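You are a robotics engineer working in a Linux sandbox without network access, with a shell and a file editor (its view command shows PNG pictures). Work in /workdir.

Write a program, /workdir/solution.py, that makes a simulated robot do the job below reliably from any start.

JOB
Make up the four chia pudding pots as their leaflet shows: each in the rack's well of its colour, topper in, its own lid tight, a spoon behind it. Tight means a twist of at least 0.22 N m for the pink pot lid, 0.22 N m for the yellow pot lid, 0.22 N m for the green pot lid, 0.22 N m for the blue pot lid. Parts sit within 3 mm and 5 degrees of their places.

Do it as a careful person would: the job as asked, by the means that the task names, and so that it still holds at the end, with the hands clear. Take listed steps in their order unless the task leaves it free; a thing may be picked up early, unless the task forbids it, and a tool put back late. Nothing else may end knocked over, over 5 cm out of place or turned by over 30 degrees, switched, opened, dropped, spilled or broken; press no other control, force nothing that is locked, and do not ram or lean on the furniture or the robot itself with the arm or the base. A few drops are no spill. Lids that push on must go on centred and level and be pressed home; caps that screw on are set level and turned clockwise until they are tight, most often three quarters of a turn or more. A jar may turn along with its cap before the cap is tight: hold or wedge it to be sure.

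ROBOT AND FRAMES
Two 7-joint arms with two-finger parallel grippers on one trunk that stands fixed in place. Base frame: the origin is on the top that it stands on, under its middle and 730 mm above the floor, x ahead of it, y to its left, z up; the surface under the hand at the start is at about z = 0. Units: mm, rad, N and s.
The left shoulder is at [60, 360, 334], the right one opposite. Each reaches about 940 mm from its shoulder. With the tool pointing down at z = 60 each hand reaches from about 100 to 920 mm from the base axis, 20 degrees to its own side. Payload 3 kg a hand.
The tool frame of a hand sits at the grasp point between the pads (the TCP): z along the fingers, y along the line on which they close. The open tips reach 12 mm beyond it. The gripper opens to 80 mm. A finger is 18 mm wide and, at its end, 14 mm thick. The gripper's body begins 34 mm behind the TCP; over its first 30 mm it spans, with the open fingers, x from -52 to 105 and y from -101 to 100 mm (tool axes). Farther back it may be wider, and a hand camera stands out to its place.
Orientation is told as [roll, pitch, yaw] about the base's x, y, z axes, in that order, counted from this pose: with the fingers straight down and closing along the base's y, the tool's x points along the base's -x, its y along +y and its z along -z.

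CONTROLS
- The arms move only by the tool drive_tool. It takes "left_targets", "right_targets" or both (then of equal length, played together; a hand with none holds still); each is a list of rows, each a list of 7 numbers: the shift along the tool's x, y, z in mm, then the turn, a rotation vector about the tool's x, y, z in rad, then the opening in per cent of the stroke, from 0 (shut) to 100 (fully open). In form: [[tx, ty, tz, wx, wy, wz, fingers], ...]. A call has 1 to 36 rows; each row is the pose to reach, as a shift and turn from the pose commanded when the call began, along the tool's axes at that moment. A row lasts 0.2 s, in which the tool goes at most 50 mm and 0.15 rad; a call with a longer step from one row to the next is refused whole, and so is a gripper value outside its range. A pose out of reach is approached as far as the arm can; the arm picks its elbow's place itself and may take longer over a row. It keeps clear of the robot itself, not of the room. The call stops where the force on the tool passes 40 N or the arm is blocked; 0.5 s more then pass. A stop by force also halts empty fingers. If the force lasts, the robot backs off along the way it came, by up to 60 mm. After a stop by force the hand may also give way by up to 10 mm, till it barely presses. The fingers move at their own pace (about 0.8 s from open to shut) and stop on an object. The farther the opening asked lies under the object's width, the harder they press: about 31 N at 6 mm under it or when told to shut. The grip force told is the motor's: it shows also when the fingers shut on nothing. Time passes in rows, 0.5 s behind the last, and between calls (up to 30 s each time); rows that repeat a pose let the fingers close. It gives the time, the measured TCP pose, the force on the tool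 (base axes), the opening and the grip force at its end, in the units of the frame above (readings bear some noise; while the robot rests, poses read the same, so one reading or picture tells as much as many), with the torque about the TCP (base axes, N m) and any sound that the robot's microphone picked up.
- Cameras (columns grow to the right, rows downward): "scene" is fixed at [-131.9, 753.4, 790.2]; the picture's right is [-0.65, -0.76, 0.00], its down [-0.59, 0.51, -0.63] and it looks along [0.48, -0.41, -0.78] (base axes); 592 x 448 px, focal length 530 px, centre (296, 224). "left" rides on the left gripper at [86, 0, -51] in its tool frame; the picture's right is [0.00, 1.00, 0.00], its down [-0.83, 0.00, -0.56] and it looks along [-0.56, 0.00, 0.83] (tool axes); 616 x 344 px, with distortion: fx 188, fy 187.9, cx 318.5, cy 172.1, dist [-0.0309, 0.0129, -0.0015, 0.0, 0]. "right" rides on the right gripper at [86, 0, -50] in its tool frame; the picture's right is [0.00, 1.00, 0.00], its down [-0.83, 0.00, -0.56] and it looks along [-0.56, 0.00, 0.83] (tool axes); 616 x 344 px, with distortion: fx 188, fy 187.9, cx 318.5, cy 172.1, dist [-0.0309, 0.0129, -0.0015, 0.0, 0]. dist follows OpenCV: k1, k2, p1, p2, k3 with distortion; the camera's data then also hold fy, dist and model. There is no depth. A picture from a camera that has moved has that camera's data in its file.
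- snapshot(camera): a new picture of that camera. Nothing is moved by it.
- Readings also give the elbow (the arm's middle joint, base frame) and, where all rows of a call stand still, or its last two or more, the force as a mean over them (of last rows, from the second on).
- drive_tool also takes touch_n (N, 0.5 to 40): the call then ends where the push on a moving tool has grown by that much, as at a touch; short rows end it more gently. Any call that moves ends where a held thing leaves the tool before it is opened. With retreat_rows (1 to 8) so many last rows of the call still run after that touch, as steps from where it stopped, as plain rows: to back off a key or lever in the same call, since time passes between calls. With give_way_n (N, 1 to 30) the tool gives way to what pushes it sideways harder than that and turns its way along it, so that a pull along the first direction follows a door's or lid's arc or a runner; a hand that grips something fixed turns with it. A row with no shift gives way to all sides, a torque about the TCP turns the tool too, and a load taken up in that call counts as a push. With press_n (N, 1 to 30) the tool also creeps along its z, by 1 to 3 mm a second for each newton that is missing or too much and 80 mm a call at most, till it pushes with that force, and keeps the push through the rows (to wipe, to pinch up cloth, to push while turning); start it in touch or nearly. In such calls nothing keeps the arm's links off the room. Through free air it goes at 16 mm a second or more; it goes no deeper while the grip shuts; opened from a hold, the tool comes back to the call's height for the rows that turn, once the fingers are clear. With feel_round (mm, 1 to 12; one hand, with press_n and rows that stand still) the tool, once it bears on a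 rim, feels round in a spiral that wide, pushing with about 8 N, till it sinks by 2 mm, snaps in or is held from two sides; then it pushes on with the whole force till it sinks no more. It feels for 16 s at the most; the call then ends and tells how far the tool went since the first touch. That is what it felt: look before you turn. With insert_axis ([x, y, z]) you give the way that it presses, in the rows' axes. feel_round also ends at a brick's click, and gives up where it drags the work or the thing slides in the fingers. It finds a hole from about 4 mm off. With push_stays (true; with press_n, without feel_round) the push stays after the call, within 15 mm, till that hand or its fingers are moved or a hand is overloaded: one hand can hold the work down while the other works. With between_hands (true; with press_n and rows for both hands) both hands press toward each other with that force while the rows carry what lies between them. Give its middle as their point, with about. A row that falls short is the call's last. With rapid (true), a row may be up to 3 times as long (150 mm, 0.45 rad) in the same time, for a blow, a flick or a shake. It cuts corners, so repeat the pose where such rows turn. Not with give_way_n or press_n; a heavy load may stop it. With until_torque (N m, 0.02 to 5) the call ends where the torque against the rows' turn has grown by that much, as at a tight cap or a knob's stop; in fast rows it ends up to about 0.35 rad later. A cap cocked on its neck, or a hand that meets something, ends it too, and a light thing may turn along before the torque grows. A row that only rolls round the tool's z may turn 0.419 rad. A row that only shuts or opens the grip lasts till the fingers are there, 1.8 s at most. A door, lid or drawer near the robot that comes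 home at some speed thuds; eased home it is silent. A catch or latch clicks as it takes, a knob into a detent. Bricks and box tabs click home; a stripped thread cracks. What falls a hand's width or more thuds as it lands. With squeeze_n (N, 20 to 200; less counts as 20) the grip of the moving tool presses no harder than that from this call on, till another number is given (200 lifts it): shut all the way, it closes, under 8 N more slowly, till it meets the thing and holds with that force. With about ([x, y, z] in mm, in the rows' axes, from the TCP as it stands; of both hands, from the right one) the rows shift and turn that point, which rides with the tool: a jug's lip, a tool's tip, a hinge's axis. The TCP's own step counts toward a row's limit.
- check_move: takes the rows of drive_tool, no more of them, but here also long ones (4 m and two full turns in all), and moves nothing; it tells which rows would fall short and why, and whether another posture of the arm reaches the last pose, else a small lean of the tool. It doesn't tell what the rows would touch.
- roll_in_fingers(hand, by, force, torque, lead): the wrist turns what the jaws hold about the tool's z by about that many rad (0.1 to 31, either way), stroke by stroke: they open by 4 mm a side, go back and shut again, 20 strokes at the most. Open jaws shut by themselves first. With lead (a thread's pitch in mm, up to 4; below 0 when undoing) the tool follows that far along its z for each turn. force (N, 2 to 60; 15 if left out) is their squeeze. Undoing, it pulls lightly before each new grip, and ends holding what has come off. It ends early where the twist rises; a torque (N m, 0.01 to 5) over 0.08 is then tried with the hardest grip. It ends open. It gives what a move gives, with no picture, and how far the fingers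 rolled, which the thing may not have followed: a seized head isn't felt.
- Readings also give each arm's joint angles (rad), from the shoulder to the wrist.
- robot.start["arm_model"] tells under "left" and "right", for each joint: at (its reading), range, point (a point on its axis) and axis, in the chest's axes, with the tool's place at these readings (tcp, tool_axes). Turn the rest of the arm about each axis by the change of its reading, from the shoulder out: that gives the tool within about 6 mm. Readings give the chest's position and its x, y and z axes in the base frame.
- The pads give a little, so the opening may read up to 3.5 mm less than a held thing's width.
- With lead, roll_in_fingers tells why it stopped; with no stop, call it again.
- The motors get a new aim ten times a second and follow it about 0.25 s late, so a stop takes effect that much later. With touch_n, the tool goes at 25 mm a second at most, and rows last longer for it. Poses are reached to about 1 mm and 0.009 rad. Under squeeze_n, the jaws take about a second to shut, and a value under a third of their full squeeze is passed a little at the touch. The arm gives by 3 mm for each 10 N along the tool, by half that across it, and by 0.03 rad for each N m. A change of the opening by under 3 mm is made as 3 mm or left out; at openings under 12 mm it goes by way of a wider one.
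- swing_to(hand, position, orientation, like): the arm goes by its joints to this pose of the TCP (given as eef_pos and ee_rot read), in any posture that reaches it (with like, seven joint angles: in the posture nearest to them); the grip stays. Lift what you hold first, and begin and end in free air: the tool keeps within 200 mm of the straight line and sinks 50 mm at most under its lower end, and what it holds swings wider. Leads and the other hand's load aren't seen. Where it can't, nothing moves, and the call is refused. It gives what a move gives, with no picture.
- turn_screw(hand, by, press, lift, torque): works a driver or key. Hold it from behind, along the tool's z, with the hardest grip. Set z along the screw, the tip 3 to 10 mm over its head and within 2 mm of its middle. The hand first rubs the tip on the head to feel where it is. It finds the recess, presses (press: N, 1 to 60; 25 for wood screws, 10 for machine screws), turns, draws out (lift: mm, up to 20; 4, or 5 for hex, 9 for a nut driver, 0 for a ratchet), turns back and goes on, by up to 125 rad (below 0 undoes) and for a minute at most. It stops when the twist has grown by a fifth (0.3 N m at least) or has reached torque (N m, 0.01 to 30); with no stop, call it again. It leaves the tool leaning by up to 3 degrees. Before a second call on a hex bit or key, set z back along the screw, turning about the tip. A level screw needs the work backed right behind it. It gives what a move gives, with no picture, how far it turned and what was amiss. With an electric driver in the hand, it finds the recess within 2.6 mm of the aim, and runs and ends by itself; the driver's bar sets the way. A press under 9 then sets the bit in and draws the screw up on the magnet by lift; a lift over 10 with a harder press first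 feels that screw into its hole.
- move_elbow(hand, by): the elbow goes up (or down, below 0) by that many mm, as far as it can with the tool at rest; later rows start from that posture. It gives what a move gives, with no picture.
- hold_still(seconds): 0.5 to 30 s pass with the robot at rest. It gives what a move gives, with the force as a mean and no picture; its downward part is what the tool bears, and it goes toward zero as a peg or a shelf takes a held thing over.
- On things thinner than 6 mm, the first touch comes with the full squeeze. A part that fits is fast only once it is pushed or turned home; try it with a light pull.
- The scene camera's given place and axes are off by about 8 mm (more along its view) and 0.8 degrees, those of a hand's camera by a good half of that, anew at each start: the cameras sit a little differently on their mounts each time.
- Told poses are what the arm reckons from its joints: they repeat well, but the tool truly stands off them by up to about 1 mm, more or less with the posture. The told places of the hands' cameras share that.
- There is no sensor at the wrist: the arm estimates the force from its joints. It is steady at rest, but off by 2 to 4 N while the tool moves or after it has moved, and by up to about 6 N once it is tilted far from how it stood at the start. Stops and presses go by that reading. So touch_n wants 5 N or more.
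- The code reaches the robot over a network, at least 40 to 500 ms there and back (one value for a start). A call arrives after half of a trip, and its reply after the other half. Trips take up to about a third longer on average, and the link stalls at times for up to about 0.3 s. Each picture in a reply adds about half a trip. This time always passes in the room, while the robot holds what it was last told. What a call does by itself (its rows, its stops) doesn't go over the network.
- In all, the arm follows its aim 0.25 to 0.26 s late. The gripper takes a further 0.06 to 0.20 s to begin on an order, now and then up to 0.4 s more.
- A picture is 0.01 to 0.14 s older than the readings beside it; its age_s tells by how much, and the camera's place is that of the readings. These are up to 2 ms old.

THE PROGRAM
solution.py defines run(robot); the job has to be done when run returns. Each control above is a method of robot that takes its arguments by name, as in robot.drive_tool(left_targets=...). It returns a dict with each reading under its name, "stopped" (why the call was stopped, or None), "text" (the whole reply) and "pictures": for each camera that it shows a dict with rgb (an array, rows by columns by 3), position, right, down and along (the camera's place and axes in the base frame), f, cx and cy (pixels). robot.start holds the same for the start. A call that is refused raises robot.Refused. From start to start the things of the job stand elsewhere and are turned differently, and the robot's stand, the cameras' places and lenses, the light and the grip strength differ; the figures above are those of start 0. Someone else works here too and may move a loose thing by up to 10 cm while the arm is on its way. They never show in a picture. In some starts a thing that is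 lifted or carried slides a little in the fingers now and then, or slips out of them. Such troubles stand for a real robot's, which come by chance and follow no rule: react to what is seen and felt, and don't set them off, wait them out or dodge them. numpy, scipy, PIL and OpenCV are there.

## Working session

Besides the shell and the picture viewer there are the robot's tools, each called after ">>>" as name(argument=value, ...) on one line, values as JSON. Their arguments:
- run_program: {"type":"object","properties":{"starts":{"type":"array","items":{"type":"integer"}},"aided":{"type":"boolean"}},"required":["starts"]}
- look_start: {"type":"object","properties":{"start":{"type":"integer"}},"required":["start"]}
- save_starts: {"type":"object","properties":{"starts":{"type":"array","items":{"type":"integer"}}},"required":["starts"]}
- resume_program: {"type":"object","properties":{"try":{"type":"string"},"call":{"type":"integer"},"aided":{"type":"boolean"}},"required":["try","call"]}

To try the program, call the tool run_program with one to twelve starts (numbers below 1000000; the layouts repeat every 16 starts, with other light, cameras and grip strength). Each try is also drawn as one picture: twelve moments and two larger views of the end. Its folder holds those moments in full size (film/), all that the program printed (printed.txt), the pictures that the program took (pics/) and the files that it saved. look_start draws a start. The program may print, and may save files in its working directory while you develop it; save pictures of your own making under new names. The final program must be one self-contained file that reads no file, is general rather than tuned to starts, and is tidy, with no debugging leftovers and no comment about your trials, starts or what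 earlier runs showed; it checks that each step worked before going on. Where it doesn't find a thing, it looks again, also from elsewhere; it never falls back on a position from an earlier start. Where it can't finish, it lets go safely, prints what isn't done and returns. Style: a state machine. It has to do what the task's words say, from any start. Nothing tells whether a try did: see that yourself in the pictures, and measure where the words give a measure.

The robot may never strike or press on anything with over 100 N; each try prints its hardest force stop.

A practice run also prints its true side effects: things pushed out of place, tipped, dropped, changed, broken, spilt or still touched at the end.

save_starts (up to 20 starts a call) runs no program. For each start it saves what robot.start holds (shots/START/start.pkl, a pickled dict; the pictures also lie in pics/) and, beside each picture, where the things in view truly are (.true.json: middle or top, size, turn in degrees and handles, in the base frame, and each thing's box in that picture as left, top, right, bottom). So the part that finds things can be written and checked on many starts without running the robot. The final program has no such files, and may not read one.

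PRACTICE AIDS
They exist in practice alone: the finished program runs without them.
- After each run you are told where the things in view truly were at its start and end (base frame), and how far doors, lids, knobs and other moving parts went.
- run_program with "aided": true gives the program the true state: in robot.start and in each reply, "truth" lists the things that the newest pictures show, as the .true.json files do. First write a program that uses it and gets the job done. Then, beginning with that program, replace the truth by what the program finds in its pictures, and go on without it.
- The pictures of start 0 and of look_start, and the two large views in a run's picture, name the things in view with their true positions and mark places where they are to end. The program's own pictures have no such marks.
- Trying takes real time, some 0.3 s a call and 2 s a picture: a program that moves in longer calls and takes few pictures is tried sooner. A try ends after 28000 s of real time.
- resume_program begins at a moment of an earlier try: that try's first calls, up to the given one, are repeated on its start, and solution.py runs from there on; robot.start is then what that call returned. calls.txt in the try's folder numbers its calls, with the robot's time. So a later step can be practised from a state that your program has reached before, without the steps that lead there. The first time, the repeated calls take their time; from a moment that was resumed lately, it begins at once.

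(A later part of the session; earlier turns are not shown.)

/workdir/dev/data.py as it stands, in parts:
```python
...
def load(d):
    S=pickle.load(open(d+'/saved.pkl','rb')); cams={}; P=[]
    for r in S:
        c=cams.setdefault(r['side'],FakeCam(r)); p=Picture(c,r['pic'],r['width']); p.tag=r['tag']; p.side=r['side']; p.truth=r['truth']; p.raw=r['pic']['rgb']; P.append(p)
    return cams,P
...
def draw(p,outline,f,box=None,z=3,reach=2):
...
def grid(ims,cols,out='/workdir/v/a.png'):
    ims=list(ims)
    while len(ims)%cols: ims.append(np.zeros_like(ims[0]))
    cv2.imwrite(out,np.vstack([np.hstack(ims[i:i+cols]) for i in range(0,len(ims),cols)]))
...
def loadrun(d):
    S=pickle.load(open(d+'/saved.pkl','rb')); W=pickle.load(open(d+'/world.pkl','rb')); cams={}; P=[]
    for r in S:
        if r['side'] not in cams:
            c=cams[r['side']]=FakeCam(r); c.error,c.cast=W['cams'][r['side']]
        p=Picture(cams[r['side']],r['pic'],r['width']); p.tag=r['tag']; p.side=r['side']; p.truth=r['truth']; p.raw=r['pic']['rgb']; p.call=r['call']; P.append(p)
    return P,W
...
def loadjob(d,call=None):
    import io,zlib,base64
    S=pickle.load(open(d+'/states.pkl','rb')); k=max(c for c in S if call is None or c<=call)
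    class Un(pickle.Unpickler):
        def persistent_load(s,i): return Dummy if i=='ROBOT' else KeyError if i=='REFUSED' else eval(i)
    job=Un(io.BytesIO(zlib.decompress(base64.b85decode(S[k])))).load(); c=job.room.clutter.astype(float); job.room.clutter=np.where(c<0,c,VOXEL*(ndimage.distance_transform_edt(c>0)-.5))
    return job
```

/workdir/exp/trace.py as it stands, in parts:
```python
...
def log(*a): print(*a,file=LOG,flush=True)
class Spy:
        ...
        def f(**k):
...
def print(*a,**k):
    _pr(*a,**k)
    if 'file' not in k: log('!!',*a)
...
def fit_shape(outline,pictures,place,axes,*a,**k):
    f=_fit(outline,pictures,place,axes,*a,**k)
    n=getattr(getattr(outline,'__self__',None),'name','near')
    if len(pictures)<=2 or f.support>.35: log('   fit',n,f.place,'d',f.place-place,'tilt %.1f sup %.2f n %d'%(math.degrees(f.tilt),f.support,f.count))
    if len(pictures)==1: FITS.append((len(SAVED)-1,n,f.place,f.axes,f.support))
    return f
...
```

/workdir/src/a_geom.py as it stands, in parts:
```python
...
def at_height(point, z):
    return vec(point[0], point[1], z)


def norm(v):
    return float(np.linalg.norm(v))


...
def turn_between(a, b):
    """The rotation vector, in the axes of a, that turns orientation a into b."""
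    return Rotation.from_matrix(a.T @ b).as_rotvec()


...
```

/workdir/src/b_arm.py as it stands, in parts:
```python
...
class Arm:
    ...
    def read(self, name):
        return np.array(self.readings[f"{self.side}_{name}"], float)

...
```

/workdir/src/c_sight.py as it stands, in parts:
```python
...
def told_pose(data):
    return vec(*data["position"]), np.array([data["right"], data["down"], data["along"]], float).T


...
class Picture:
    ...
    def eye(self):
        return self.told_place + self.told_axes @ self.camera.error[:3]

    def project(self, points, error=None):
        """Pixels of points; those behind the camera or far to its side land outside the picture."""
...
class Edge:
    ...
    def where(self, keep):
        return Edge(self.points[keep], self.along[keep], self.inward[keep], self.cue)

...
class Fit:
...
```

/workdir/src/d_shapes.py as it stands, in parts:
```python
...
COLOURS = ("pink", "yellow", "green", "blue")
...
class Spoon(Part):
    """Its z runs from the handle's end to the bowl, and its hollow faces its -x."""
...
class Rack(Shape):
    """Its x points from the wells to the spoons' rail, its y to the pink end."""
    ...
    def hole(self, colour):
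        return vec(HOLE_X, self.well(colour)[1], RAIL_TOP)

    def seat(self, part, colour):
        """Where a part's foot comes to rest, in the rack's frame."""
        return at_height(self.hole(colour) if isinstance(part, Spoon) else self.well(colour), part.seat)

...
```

View /workdir/v/a.png

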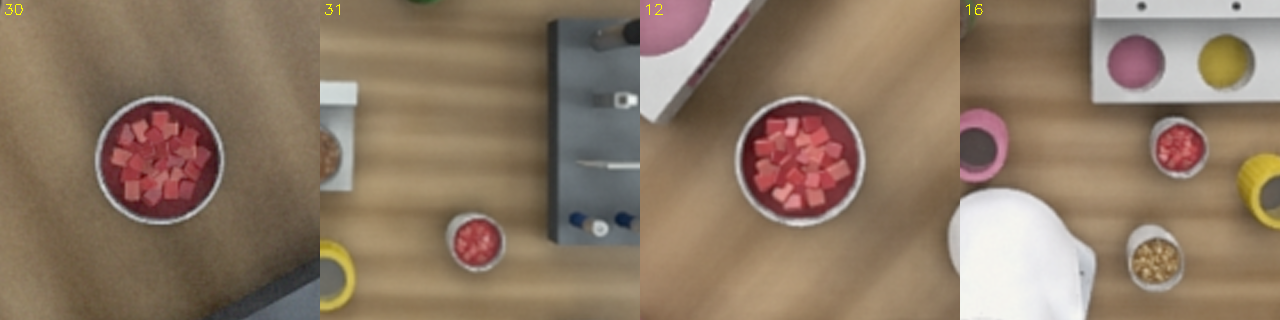

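```bash
cd /workdir; cat > dev/t_peck.py <<'E'
import sys,re,numpy as np,math
num=lambda s:[float(x) for x in re.findall(r'-?\d+\.?\d*',s)]
for d in sys.argv[1:]:
    L=open(d+'/log.txt').read().split('\n'); i=0; out=[]
    while i<len(L):
        if L[i].startswith('== insert spoon'):
            j=i+1; pecks=[]; ml=None; near=''
            while j<len(L) and not L[j].startswith(('STATE','==','!!')):
                l=L[j]
                if 'measure_load' in l and ml is None: ml=num(l)
                if 'fit near' in l and not near: near=l.split('sup')[1]
                if 'touch_n=5' in l:
                    b=re.findall(r'\[([^\]]*)\]',l); pecks.append((np.array(num(b[0])),num(b[1])[0],l.split()[1][0]))
                j+=1
            if pecks:
                y=math.radians(pecks[0][1]); dd=pecks[-1][0]-pecks[0][0]
                out.append('%s%4.0f n%d%s (%.1f,%.1f)'%(pecks[0][2],pecks[0][1],len(pecks),'F' if L[j].startswith('!!') else '',dd[0]*math.cos(y)+dd[1]*math.sin(y),-dd[0]*math.sin(y)+dd[1]*math.cos(y)))
            i=j
        else: i+=1
    print(d[-4:],' | '.join(out))
E
python3 dev/t_peck.py runs/042* runs/047*
```

```text
1010 l-170 n1 (-0.0,0.0) | r 160 n1 (0.0,-0.0) | r 170 n4 (2.5,-0.1) | r 170 n3 (2.4,0.1)
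1011 l-160 n8 (-0.3,-1.3) | r 170 n1 (0.0,-0.0) | r 150 n3 (-0.3,1.7) | r 160 n8 (0.1,1.0)
1014 l 160 n1 (0.0,-0.0) | r 140 n1 (0.0,-0.0) | l 160 n1 (0.0,-0.0) | l 170 n1 (0.0,-0.0)
1015 l-160 n1 (-0.0,0.0) | r 150 n13 (1.5,2.8) | r 170 n26 (0.5,2.2)
1016 l-160 n3 (-0.6,-0.8) | l 160 n1 (0.0,-0.0) | l 160 n1 (0.0,-0.0) | l 170 n1 (0.0,-0.0)
1017 l-150 n8 (-1.1,0.1) | l 160 n1 (0.0,-0.0) | l 160 n6 (-1.0,2.0) | l 160 n4 (-0.9,0.3)
1019 l-100 n4 (-1.4,-1.3) | l 170 n1 (0.0,-0.0) | r 150 n14F (-1.6,1.5) | l 150 n4 (0.3,-1.2) | l 180 n1 (0.0,-0.0)
1020 l-150 n3 (-1.1,1.0) | l 160 n1 (0.0,-0.0) | l 150 n3 (-1.6,0.9)
1021 l-150 n1 (-0.0,0.0) | l-180 n1 (-0.0,0.0) | l 150 n3 (-0.9,0.1) | l 150 n1 (0.0,-0.0)
1022 l-150 n14F (-1.7,-2.3) | l-150 n1 (-0.0,0.0) | l 150 n1 (0.0,-0.0) | l 160 n1 (0.0,-0.0) | l-150 n1 (-0.0,0.0)
1023 l-160 n1 (-0.0,0.0) | l 170 n1 (0.0,-0.0) | r 160 n1 (0.0,-0.0) | r 160 n1 (0.0,-0.0)
1024 l-150 n3 (-0.5,1.0) | l 150 n1 (0.0,-0.0) | l 160 n2 (-1.1,-0.6)
1025 l-160 n1 (-0.0,0.0) | l 170 n1 (0.0,-0.0) | l 150 n1 (0.0,-0.0) | l 150 n1 (0.0,-0.0)
1026 l-170 n1 (-0.0,0.0) | r 170 n12 (0.5,2.8) | r-180 n7 (-0.8,1.5) | r 160 n14F (-2.0,-1.2) | r 160 n3 (-0.4,2.0)
1027 l-160 n1 (-0.0,0.0) | l-180 n1 (-0.0,0.0) | l 150 n2 (-0.8,-0.1) | l 160 n1 (0.0,-0.0)
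1031 l-160 n8 (-2.4,0.3) | r-180 n4 (0.8,2.0) | r 150 n13 (1.3,2.3) | r 150 n6 (-0.3,2.2)
```

```bash
cd /workdir; for s in 1026 1031; do grep -A12 "== insert spoon" runs/047_start$s/log.txt | grep "pic\|measure_load\|fit near\|fit rack\|aim" | cut -c1-100 | sed 's/tilt 0.0//' | paste - - - - - | tr -s ' ' | cut -c1-260; done; cat > /tmp/t.py <<'E'
exec(open('/workdir/dev/data.py').read())
ims=[]
for d,k in (('runs/047_start1026',1),('runs/047_start1031',2)):
    P,W=loadrun(d); F=pickle.load(open(d+'/fits.pkl','rb'))
    I=[f[0] for f in F if f[1]=='near' and 'behind' in P[f[0]].tag]; i=I[k]; p=P[i]; rack=loadjob(d,p.call).room.rack
    _,_,place,axes,_=[f for f in F if f[0]==i and f[1]=='near'][0]
    _,_,sp,sa,_=max([f for f in F if f[0]==i and f[1]=='spoon'],key=lambda f:f[4])
    box=(210,0,213,300)
    a=draw(p,rack.outline,Fit(place,axes,0,0,0),box,3); b=draw(p,Spoon(0).outline,Fit(sp,sa,0,0,0),box,3); c=np.where((b==(0,0,255)).all(-1,keepdims=True)|(b==(0,255,255)).all(-1,keepdims=True),b,a); ims.append(c)
grid(ims,2)
E
python3 /tmp/t.py
```

```text
#516 pic 63	 measure_load [47. 0.1 35.6] lean -53.7	 fit rack [272.4 49.1 0.9] d [-0.7 -0.5 0.9] sup 0.89 n 317	 fit near [272.4 49.1 0.9] d [ 0. -0. 0.9] sup 0.87 n 167	 aim [310.3 179. 29.9]
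#574 pic 70	 measure_load [47.6 1.2 36.2] lean -53.8	 fit rack [273.6 52.9 0.6] d [ 0.1 -0.4 0.6] sup 0.78 n 265	 fit near [273.6 53. 0.6] d [0.1 0.1 0.6] sup 0.76 n 183	 aim [313.6 96.9 29.6]
#660 pic 75	 measure_load [47.3 0.4 36.1] lean -54.1	 fit rack [273.5 54. 0.8] d [-0.2 -0.2 0.8] sup 0.72 n 277	 fit near [273.3 53.7 0.7] d [-0.2 -0.2 0.7] sup 0.77 n 188	 aim [315.6 11.9 29.7]
#728 pic 80	 measure_load [47.7 1. 36. ] lean -53.8	 fit rack [273.1 54. 0.6] d [-0.3 0.4 0.6] sup 0.77 n 337	 fit near [272.9 54. 0.5] d [-0.2 0. 0.5] sup 0.85 n 167	 aim [317.5 -73.8 29.5]
#840 pic 87	 measure_load [47.4 1. 35.6] lean -54.0	 fit rack [273.4 54. 0.6] d [-0.4 -0.2 0.6] sup 0.76 n 335	 fit near [273.2 54. 0.4] d [-0.2 0. 0.4] sup 0.89 n 176	 aim [318.1 -73.7 29.4]
#635 pic 75	 measure_load [47.4 0.3 36.3] lean -54.2	 fit rack [272.6 91.7 0.8] d [-1.1 -1.3 0.8] sup 0.86 n 379	 fit near [272.6 91.7 0.8] d [ 0.1 -0. 0.8] sup 0.83 n 163	 aim [314.2 220.5 29.8]
#725 pic 82	 measure_load [47.6 0.6 35.7] lean -54.1	 fit rack [275.5 95. 0.1] d [-0.2 0.4 0.1] sup 0.77 n 297	 fit near [275.1 95.1 0. ] d [-0.5 0. 0. ] sup 0.79 n 193	 aim [316.1 138. 29. ]
#775 pic 87	 measure_load [46.7 0.4 35.1] lean -54.3	 fit rack [275.8 95. 0.1] d [-0. 0.5 0.1] sup 0.76 n 302	 fit near [275.6 95.2 0. ] d [-0.2 0.2 0. ] sup 0.80 n 194	 aim [316.5 52.1 29. ]
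#855 pic 91	 measure_load [47.3 0.6 36. ] lean -54.1	 fit rack [275.7 94.4 -0.1] d [-0.6 -0.2 -0.1] sup 0.77 n 320	 fit near [275.4 94.6 -0.3] d [-0.3 0.2 -0.3] sup 0.86 n 159	 aim [316. -34.5 28.7]
```

View /workdir/v/a.png

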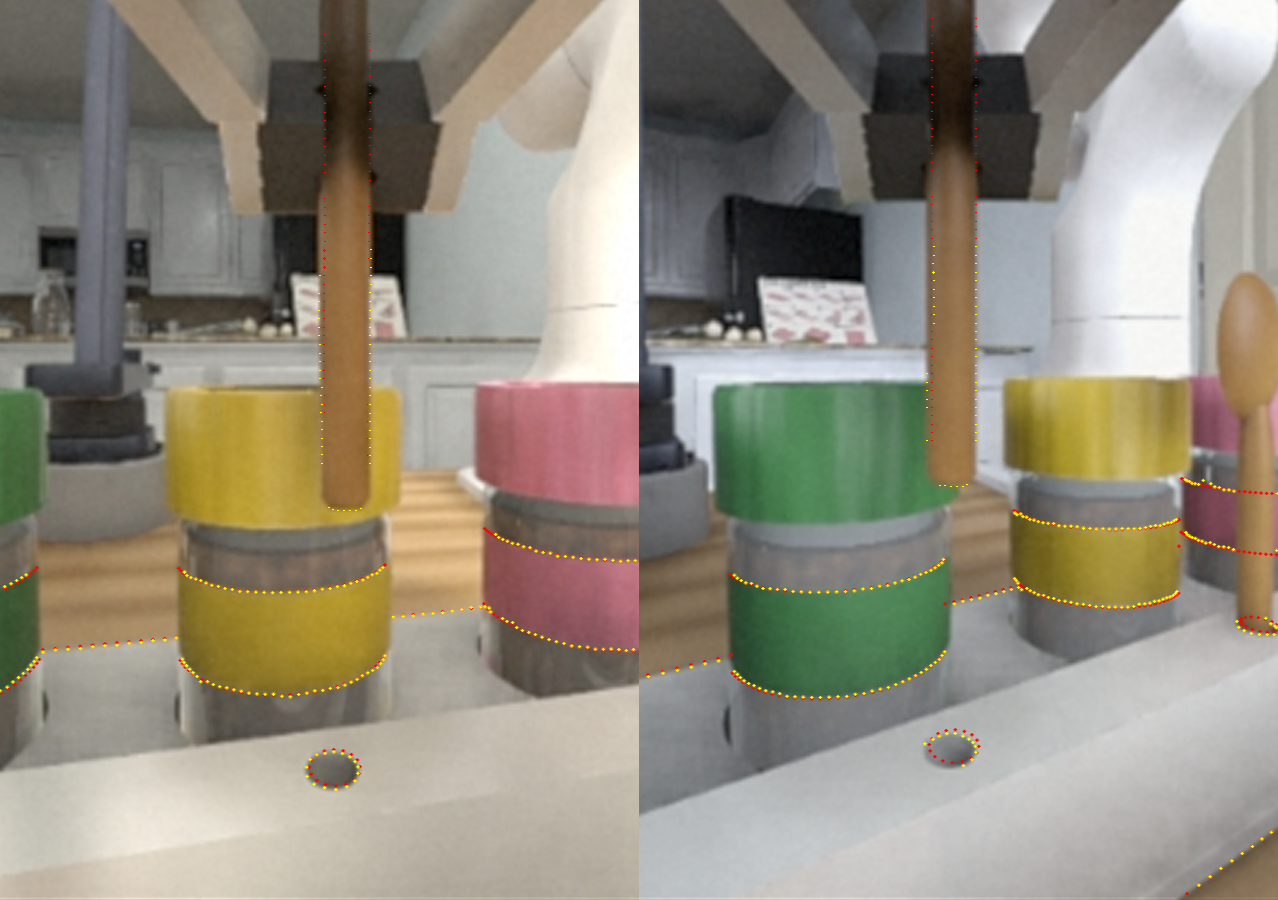

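```bash
cd /workdir; sed -n '/^#573 /,/^STATE/p' runs/047_start1026/log.txt | grep "^#\|look_at" | grep -v "^#5[89]. r2\|^#6.. r2" | cut -c1-92; grep -B3 "^#574 pic" runs/047_start1026/log.txt | cut -c1-120; cat > /tmp/t.py <<'E'
exec(open('/workdir/dev/data.py').read())
for d in sorted(glob.glob('runs/047*'))+sorted(glob.glob('runs/042*')):
    W=pickle.load(open(d+'/world.pkl','rb')); print(d[-4:],*[(s[0],e[:3].round(1).tolist(),(e[3:]*1000).round().tolist()) for s,(e,c) in W['cams'].items()])
E
python3 /tmp/t.py | head -8
```

```text
#573 move_elbow t1330 [0.45, 0.552, 0.398, 1.951, 0.585, 1.299, -2.463] [254.0, -231.0, 563.
#574 pic 70
#575 r2 t1331 [314.9  97.7 103.9] [170.2 -53.7] F [-1.4 -0.7  0.8] Mz 0.08 w6.9
#576 r5 t1333 [315.5  98.2  99.1] [170.1 -53.7] F [ 0.6 -0.9  1.5] Mz 0.11 w6.9 touch_n=5 ST
#577 r2 t1334 [315.   98.2 103.1] [170.2 -53.7] F [-1.   0.1 -0.3] Mz -0.08 w6.9
#578 r2 t1335 [313.9  97.2 103.8] [169.6 -53.7] F [-0.6 -1.   0.9] Mz -0.11 w6.9
#579 r2 t1336 [314.   98.4 104.8] [170.1 -54.2] F [-0.8 -0.9 -0.6] Mz 0.04 w6.9
#581 r5 t1339 [314.   97.6  99.2] [170.1 -53.6] F [ 0.  -1.1  1.4] Mz 0.18 w6.9 touch_n=5 ST
#586 r5 t1345 [314.3  98.8  99.2] [170.1 -53.7] F [ 0.6 -0.1  0.7] Mz 0.13 w6.9 touch_n=5 ST
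#591 r5 t1351 [315.8  96.7  98.9] [170.1 -53.7] F [0.5 0.  1.1] Mz 0.20 w6.9 touch_n=5 STOP 
#596 r5 t1357 [312.7  98.4  99.1] [169.8 -54. ] F [-0.5 -1.8  0.9] Mz 0.08 w6.9 touch_n=5 ST
#600 r5 t1362 [317.5  98.5  99.1] [169.9 -53.9] F [-0.1 -0.7  1.5] Mz 0.13 w6.9 touch_n=5 ST
#604 r5 t1366 [314.2  97.1  99.2] [169.9 -53.9] F [ 0.4 -0.5  2. ] Mz 0.09 w6.9 touch_n=5 ST
#608 r5 t1371 [315.9 100.1  99.2] [169.9 -53.7] F [-0.4 -1.   2.3] Mz -0.01 w6.9 touch_n=5 S
#611 r5 t1375 [317.4  97.1  99.1] [170.  -53.5] F [ 0.2 -1.5  1.3] Mz 0.03 w6.9 touch_n=5 ST
#614 r5 t1379 [312.8 100.   99.1] [170.  -53.6] F [ 0.  -1.9  0.6] Mz 0.11 w6.9 touch_n=5 ST
#617 r5 t1382 [312.8  97.   99.2] [170.  -53.6] F [ 0.8 -0.8  0.7] Mz 0.14 w6.9 touch_n=5 ST
#620 r5 t1386 [314.5  95.5  89.8] [169.9 -54.1] F [-2.1 -1.4  2.6] Mz 0.12 w6.9 touch_n=5
#622 r4 t1390 [351.2  89.3 151.3] [169.9 -53.6] F [-1.1 -0.6 -0.4] Mz -0.05 w33.7
#623 pic 71
   look_at [314.1  97.1   7.4] tilt 1.2 sup 0.48
#571 r36 t1325 [349.7  95.5 340.8] [127.2 -31.6] F [ 0.7 -0.4 -1.1] Mz -0.01 w6.9
#572 r16 t1328 [315.2  97.5 142.7] [170.1 -53.9] F [-0.6 -0.2  1.2] Mz 0.24 w6.9
#573 move_elbow t1330 [0.45, 0.552, 0.398, 1.951, 0.585, 1.299, -2.463] [254.0, -231.0, 563.2] None
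#574 pic 70
1019 ('r', [-0.3, -2.7, -1.4], [-2.0, -3.0, -4.0]) ('l', [5.9, -0.1, 6.5], [-9.0, -0.0, -5.0])
1020 ('r', [2.3, 3.5, -10.1], [2.0, 9.0, -2.0]) ('l', [1.7, -0.5, 10.6], [2.0, -3.0, -5.0])
1021 ('r', [-0.3, 3.4, -1.1], [-2.0, 7.0, 2.0]) ('l', [-2.3, 3.6, -5.3], [1.0, -6.0, 5.0])
1022 ('r', [-2.5, 2.1, 7.1], [3.0, 0.0, 4.0]) ('l', [-1.0, -2.6, 1.8], [-4.0, 9.0, 1.0])
1023 ('r', [3.6, 6.9, 4.2], [6.0, -7.0, -2.0]) ('l', [0.7, 0.6, -1.7], [-7.0, 7.0, -6.0])
1024 ('r', [-2.9, -1.1, -1.1], [-3.0, -0.0, 4.0]) ('l', [2.3, -4.2, -10.1], [-5.0, 2.0, 5.0])
1025 ('r', [5.6, -2.2, -4.4], [-6.0, 6.0, -7.0]) ('l', [-2.8, -4.2, 2.8], [7.0, -5.0, 2.0])
1026 ('r', [5.2, 3.2, 4.0], [1.0, -3.0, 4.0]) ('l', [-4.1, 0.9, -2.9], [-1.0, -7.0, 2.0])
```

```bash
cd /workdir; cat > /tmp/t.py <<'E'
exec(open('/workdir/dev/data.py').read())
np.set_printoptions(precision=2,suppress=True)
d='runs/047_start1026'; P,W=loadrun(d); F=pickle.load(open(d+'/fits.pkl','rb')); S=pickle.load(open(d+'/saved.pkl','rb'))
for i in (63,70,75,80,87):
    p=P[i]; _,_,sp,sa,_=max([f for f in F if f[0]==i and f[1]=='spoon'],key=lambda f:f[4]); _,_,place,axes,_=[f for f in F if f[0]==i and f[1]=='near'][0]
    holes=[place+axes@Rack().hole(c) for c in COLOURS]; h=min(holes,key=lambda h:norm(h-sp))
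    print(i,p.side,'tcp',p.tool_place,S[i]['place'],'y axis',p.tool_axes[:,1],'end',sp,'axis',sa[:,2],'hole',h,'px',p.project(sp),p.project(at_height(sp,40)),p.project(h),'age',S[i]['pic'].get('age_s'))
E
python3 /tmp/t.py; grep -A7 "^#574 pic" runs/047_start1026/log.txt | cut -c1-110; grep -A3 "^#620 " runs/047_start1026/log.txt | cut -c1-110
```

```text
63 left tcp [311.64 179.53 143.97] [312.4 180.6 142.8] y axis [ 0.17 -0.99 -0.  ] end [311.11 180.09  80.99] axis [ 0.   -0.01  1.  ] hole [310.31 179.01  40.9 ] px [327.68 131.58] [327.51  54.69] [329.19  57.51] age 0.044
70 right tcp [315.35  99.76 142.75] [315.3  97.4 142.8] y axis [-0.17 -0.99  0.  ] end [313.11  98.95  83.27] axis [0.01 0.01 1.  ] hole [313.6   96.93  40.64] px [307.61 131.63] [307.43  44.17] [311.26  44.21] age 0.043
75 right tcp [317.49  14.8  142.89] [317.3  12.3 142.4] y axis [ 0.   -1.   -0.01] end [315.27  14.73  83.75] axis [-0.   -0.02  1.  ] hole [315.56  11.92  40.72] px [306.05 132.42] [306.45  44.07] [312.18  45.07] age 0.043
80 right tcp [319.12 -72.1  143.07] [318.4 -74.5 142.7] y axis [-0.34 -0.94 -0.  ] end [317.25 -72.25  83.64] axis [0. 0. 1.] hole [317.54 -73.77  40.49] px [307.25 131.66] [307.44  43.51] [310.1  43.3] age 0.032
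87 right tcp [320.49 -71.47 142.52] [319.7 -73.7 142. ] y axis [-0.34 -0.94  0.  ] end [318.4  -71.98  83.56] axis [0. 0. 1.] hole [318.07 -73.72  40.42] px [307.18 132.56] [306.7   44.13] [310.27  44.52] age 0.038
#574 pic 70
   fit spoon [313.1  99.   83.3] d [ 0.  -0.1 -1.9] tilt 0.4 sup 0.72 n 43
   fit spoon [313.1  98.8  81.1] d [-0.  -0.3  1. ] tilt 0.7 sup 0.54 n 34
   fit spoon [313.1  98.9  77.5] d [-0.  -0.2  2.4] tilt 0.5 sup 0.68 n 46
   fit spoon [313.1  98.8  71.6] d [-0.  -0.3  1.5] tilt 0.5 sup 0.60 n 45
   measure_load [47.6  1.2 36.2] lean -53.8
   fit rack [273.6  52.9   0.6] d [ 0.1 -0.4  0.6] tilt 0.0 sup 0.78 n 265
   fit near [273.6  53.    0.6] d [0.1 0.1 0.6] tilt 0.0 sup 0.76 n 183
#620 r5 t1386 [314.5  95.5  89.8] [169.9 -54.1] F [-2.1 -1.4  2.6] Mz 0.12 w6.9 touch_n=5
   short_of 0.4
#621 r2 t1388 [315.   95.5  89.9] [170.  -53.6] F [-1.7 -0.1  1.2] Mz 0.13 w33.7
#622 r4 t1390 [351.2  89.3 151.3] [169.9 -53.6] F [-1.1 -0.6 -0.4] Mz -0.05 w33.7
```

```bash
cd /workdir; cat > /tmp/t.py <<'E'
exec(open('/workdir/dev/data.py').read())
np.set_printoptions(precision=2,suppress=True)
for d in ('runs/047_start1026','runs/047_start1031','runs/047_start1023'):
  S=pickle.load(open(d+'/saved.pkl','rb'))
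  for side in ('right','left'):
    R=[r for r in S if r['side']==side]; A=[];b=[]; W=[]; O=[]
    for r in R:
        pl,ax=told_pose(r['pic']); A.append(np.hstack([r['axes'],np.eye(3)])); b.append(pl-r['place']); W.append(r['axes'].T@ax); O.append(r['axes'].T@(pl-r['place']))
    A=np.vstack(A); b=np.concatenate(b); x=np.linalg.lstsq(A,b,rcond=None)[0]; res=(A@x-b).reshape(-1,3)
    w=np.array([turn_between(W[0],m) for m in W])*1000
    print(d[-4:],side,len(R),'seat',x[:3],'base',x[3:],'res',res.std(0),'tool-only sd',np.std(O,0),'first',O[0],'rot sd mrad',w.std(0))
E
python3 /tmp/t.py; cat start0/pics/000_right.json | head -c 600
```

```text
1026 right 41 seat [ 86.19   0.02 -50.44] base [-0.35  1.3  -0.08] res [0.16 0.17 0.21] tool-only sd [0.63 1.05 0.39] first [ 86.15   1.3  -49.9 ] rot sd mrad [0.81 0.73 0.61]
1026 left 61 seat [ 86.15   0.01 -50.51] base [ 0.15 -0.47  0.98] res [0.18 0.17 0.17] tool-only sd [0.42 0.36 0.21] first [ 86.93  -0.52 -51.32] rot sd mrad [1.06 0.74 0.75]
1031 right 39 seat [ 86.17   0.01 -50.41] base [ 0.62  1.02 -0.03] res [0.14 0.14 0.15] tool-only sd [0.73 0.89 0.29] first [ 85.47   1.18 -50.73] rot sd mrad [1.28 1.01 0.88]
1031 left 64 seat [ 86.16   0.03 -50.42] base [-0.22 -0.37  0.89] res [0.17 0.15 0.17] tool-only sd [0.43 0.26 0.26] first [ 86.92  -0.29 -51.17] rot sd mrad [0.89 0.79 0.78]
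1023 right 40 seat [ 87.21   0.02 -49.72] base [-0.7   0.66 -0.01] res [0.18 0.16 0.16] tool-only sd [0.53 0.72 0.3 ] first [ 87.73   0.43 -49.29] rot sd mrad [0.72 0.6  0.71]
1023 left 51 seat [ 86.18  -0.07 -50.38] base [ 0.29 -0.19  0.75] res [0.18 0.15 0.17] tool-only sd [0.28 0.25 0.2 ] first [ 86.43  -0.11 -50.84] rot sd mrad [0.73 0.63 0.62]
{"position": [448.2, 32.2, 398.0], "right": [0.0007, 1.0, 0.0], "down": [0.827, -0.0006, 0.5622], "along": [0.5622, -0.0003, -0.827], "f": 188.0, "cx": 318.5, "cy": 172.1, "fy": 187.9, "dist": [-0.0309, 0.0129, -0.0015, 0.0, 0], "model": "radial", "age_s": 0.02}
```

```bash
cd /workdir; cat > /tmp/t.py <<'E'
exec(open('/workdir/dev/data.py').read())
np.set_printoptions(precision=1,suppress=True)
truth={1019:(323,50),1020:(336,51),1021:(334,347),1022:(323,350),1023:(300,50),1024:(323,250),1025:(334,148),1026:(272,51),1027:(323,150),1031:(273,100)}
for s,t in truth.items():
    d='runs/047_start%d'%s; S=pickle.load(open(d+'/saved.pkl','rb'))[:10]; rack=Rack(); r0=loadjob(d,min(pickle.load(open(d+'/states.pkl','rb')))).room.rack; out=str(s)
    for mode in (0,1):
        cams,P=load(d); P=P[:10]; pl=[]
        if mode:
            for p,r in zip(P,S): p.tool_place=r['place']; p.told_place=p.tool_place+p.tool_axes@p.camera.seat[0]
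        for side in ('left','right'):
            own=[p for p in P if p.side==side]
            f=fit_shape(rack.outline,own,r0.place,r0.axes,rack.spread,(10,8,6,4,3,2,2),calibrate=True); pl.append(f.place[:2]-t); sup=f.support
        out+=' | L%s R%s diff %.1f'%(pl[0],pl[1],norm(pl[0]-pl[1]))
    print(out)
E
python3 /tmp/t.py
```

```text
1019 | L[ 0.2 -0.4] R[1.5 1.4] diff 2.3 | L[0.2 0. ] R[0.9 0.1] diff 0.7
1020 | L[-0.1  0. ] R[-1.  -0.7] diff 1.1 | L[-0.4 -0.3] R[0.2 0.2] diff 0.8
1021 | L[-0.1 -0.8] R[-0.6 -1.2] diff 0.6 | L[-0.2 -0.7] R[ 0.1 -0.4] diff 0.5
1022 | L[-0.5 -0.4] R[-1.  1.] diff 1.5 | L[-0.6 -0.1] R[-0.2 -0. ] diff 0.3
1023 | L[0.  0.3] R[-0.7  0.8] diff 0.9 | L[-0.4  0.6] R[0.2 0.2] diff 0.7
1024 | L[-0.6  0.1] R[1.3 1.1] diff 2.1 | L[-0.3  0.2] R[0.7 0.4] diff 1.0
1025 | L[0.6 0.2] R[-1.  -0.2] diff 1.7 | L[ 0.2 -0.2] R[0.1 0.6] diff 0.8
1026 | L[-0.1 -0.6] R[-0.6  1.7] diff 2.4 | L[-0.1 -0.3] R[-0.2  0.4] diff 0.7
1027 | L[-0.3  0.1] R[ 0.3 -0.1] diff 0.7 | L[-0.1  0.2] R[-0.7 -0.1] diff 0.7
1031 | L[-0.4 -1. ] R[0.6 1.5] diff 2.7 | L[-0.1 -0.5] R[0.1 0.8] diff 1.3
```

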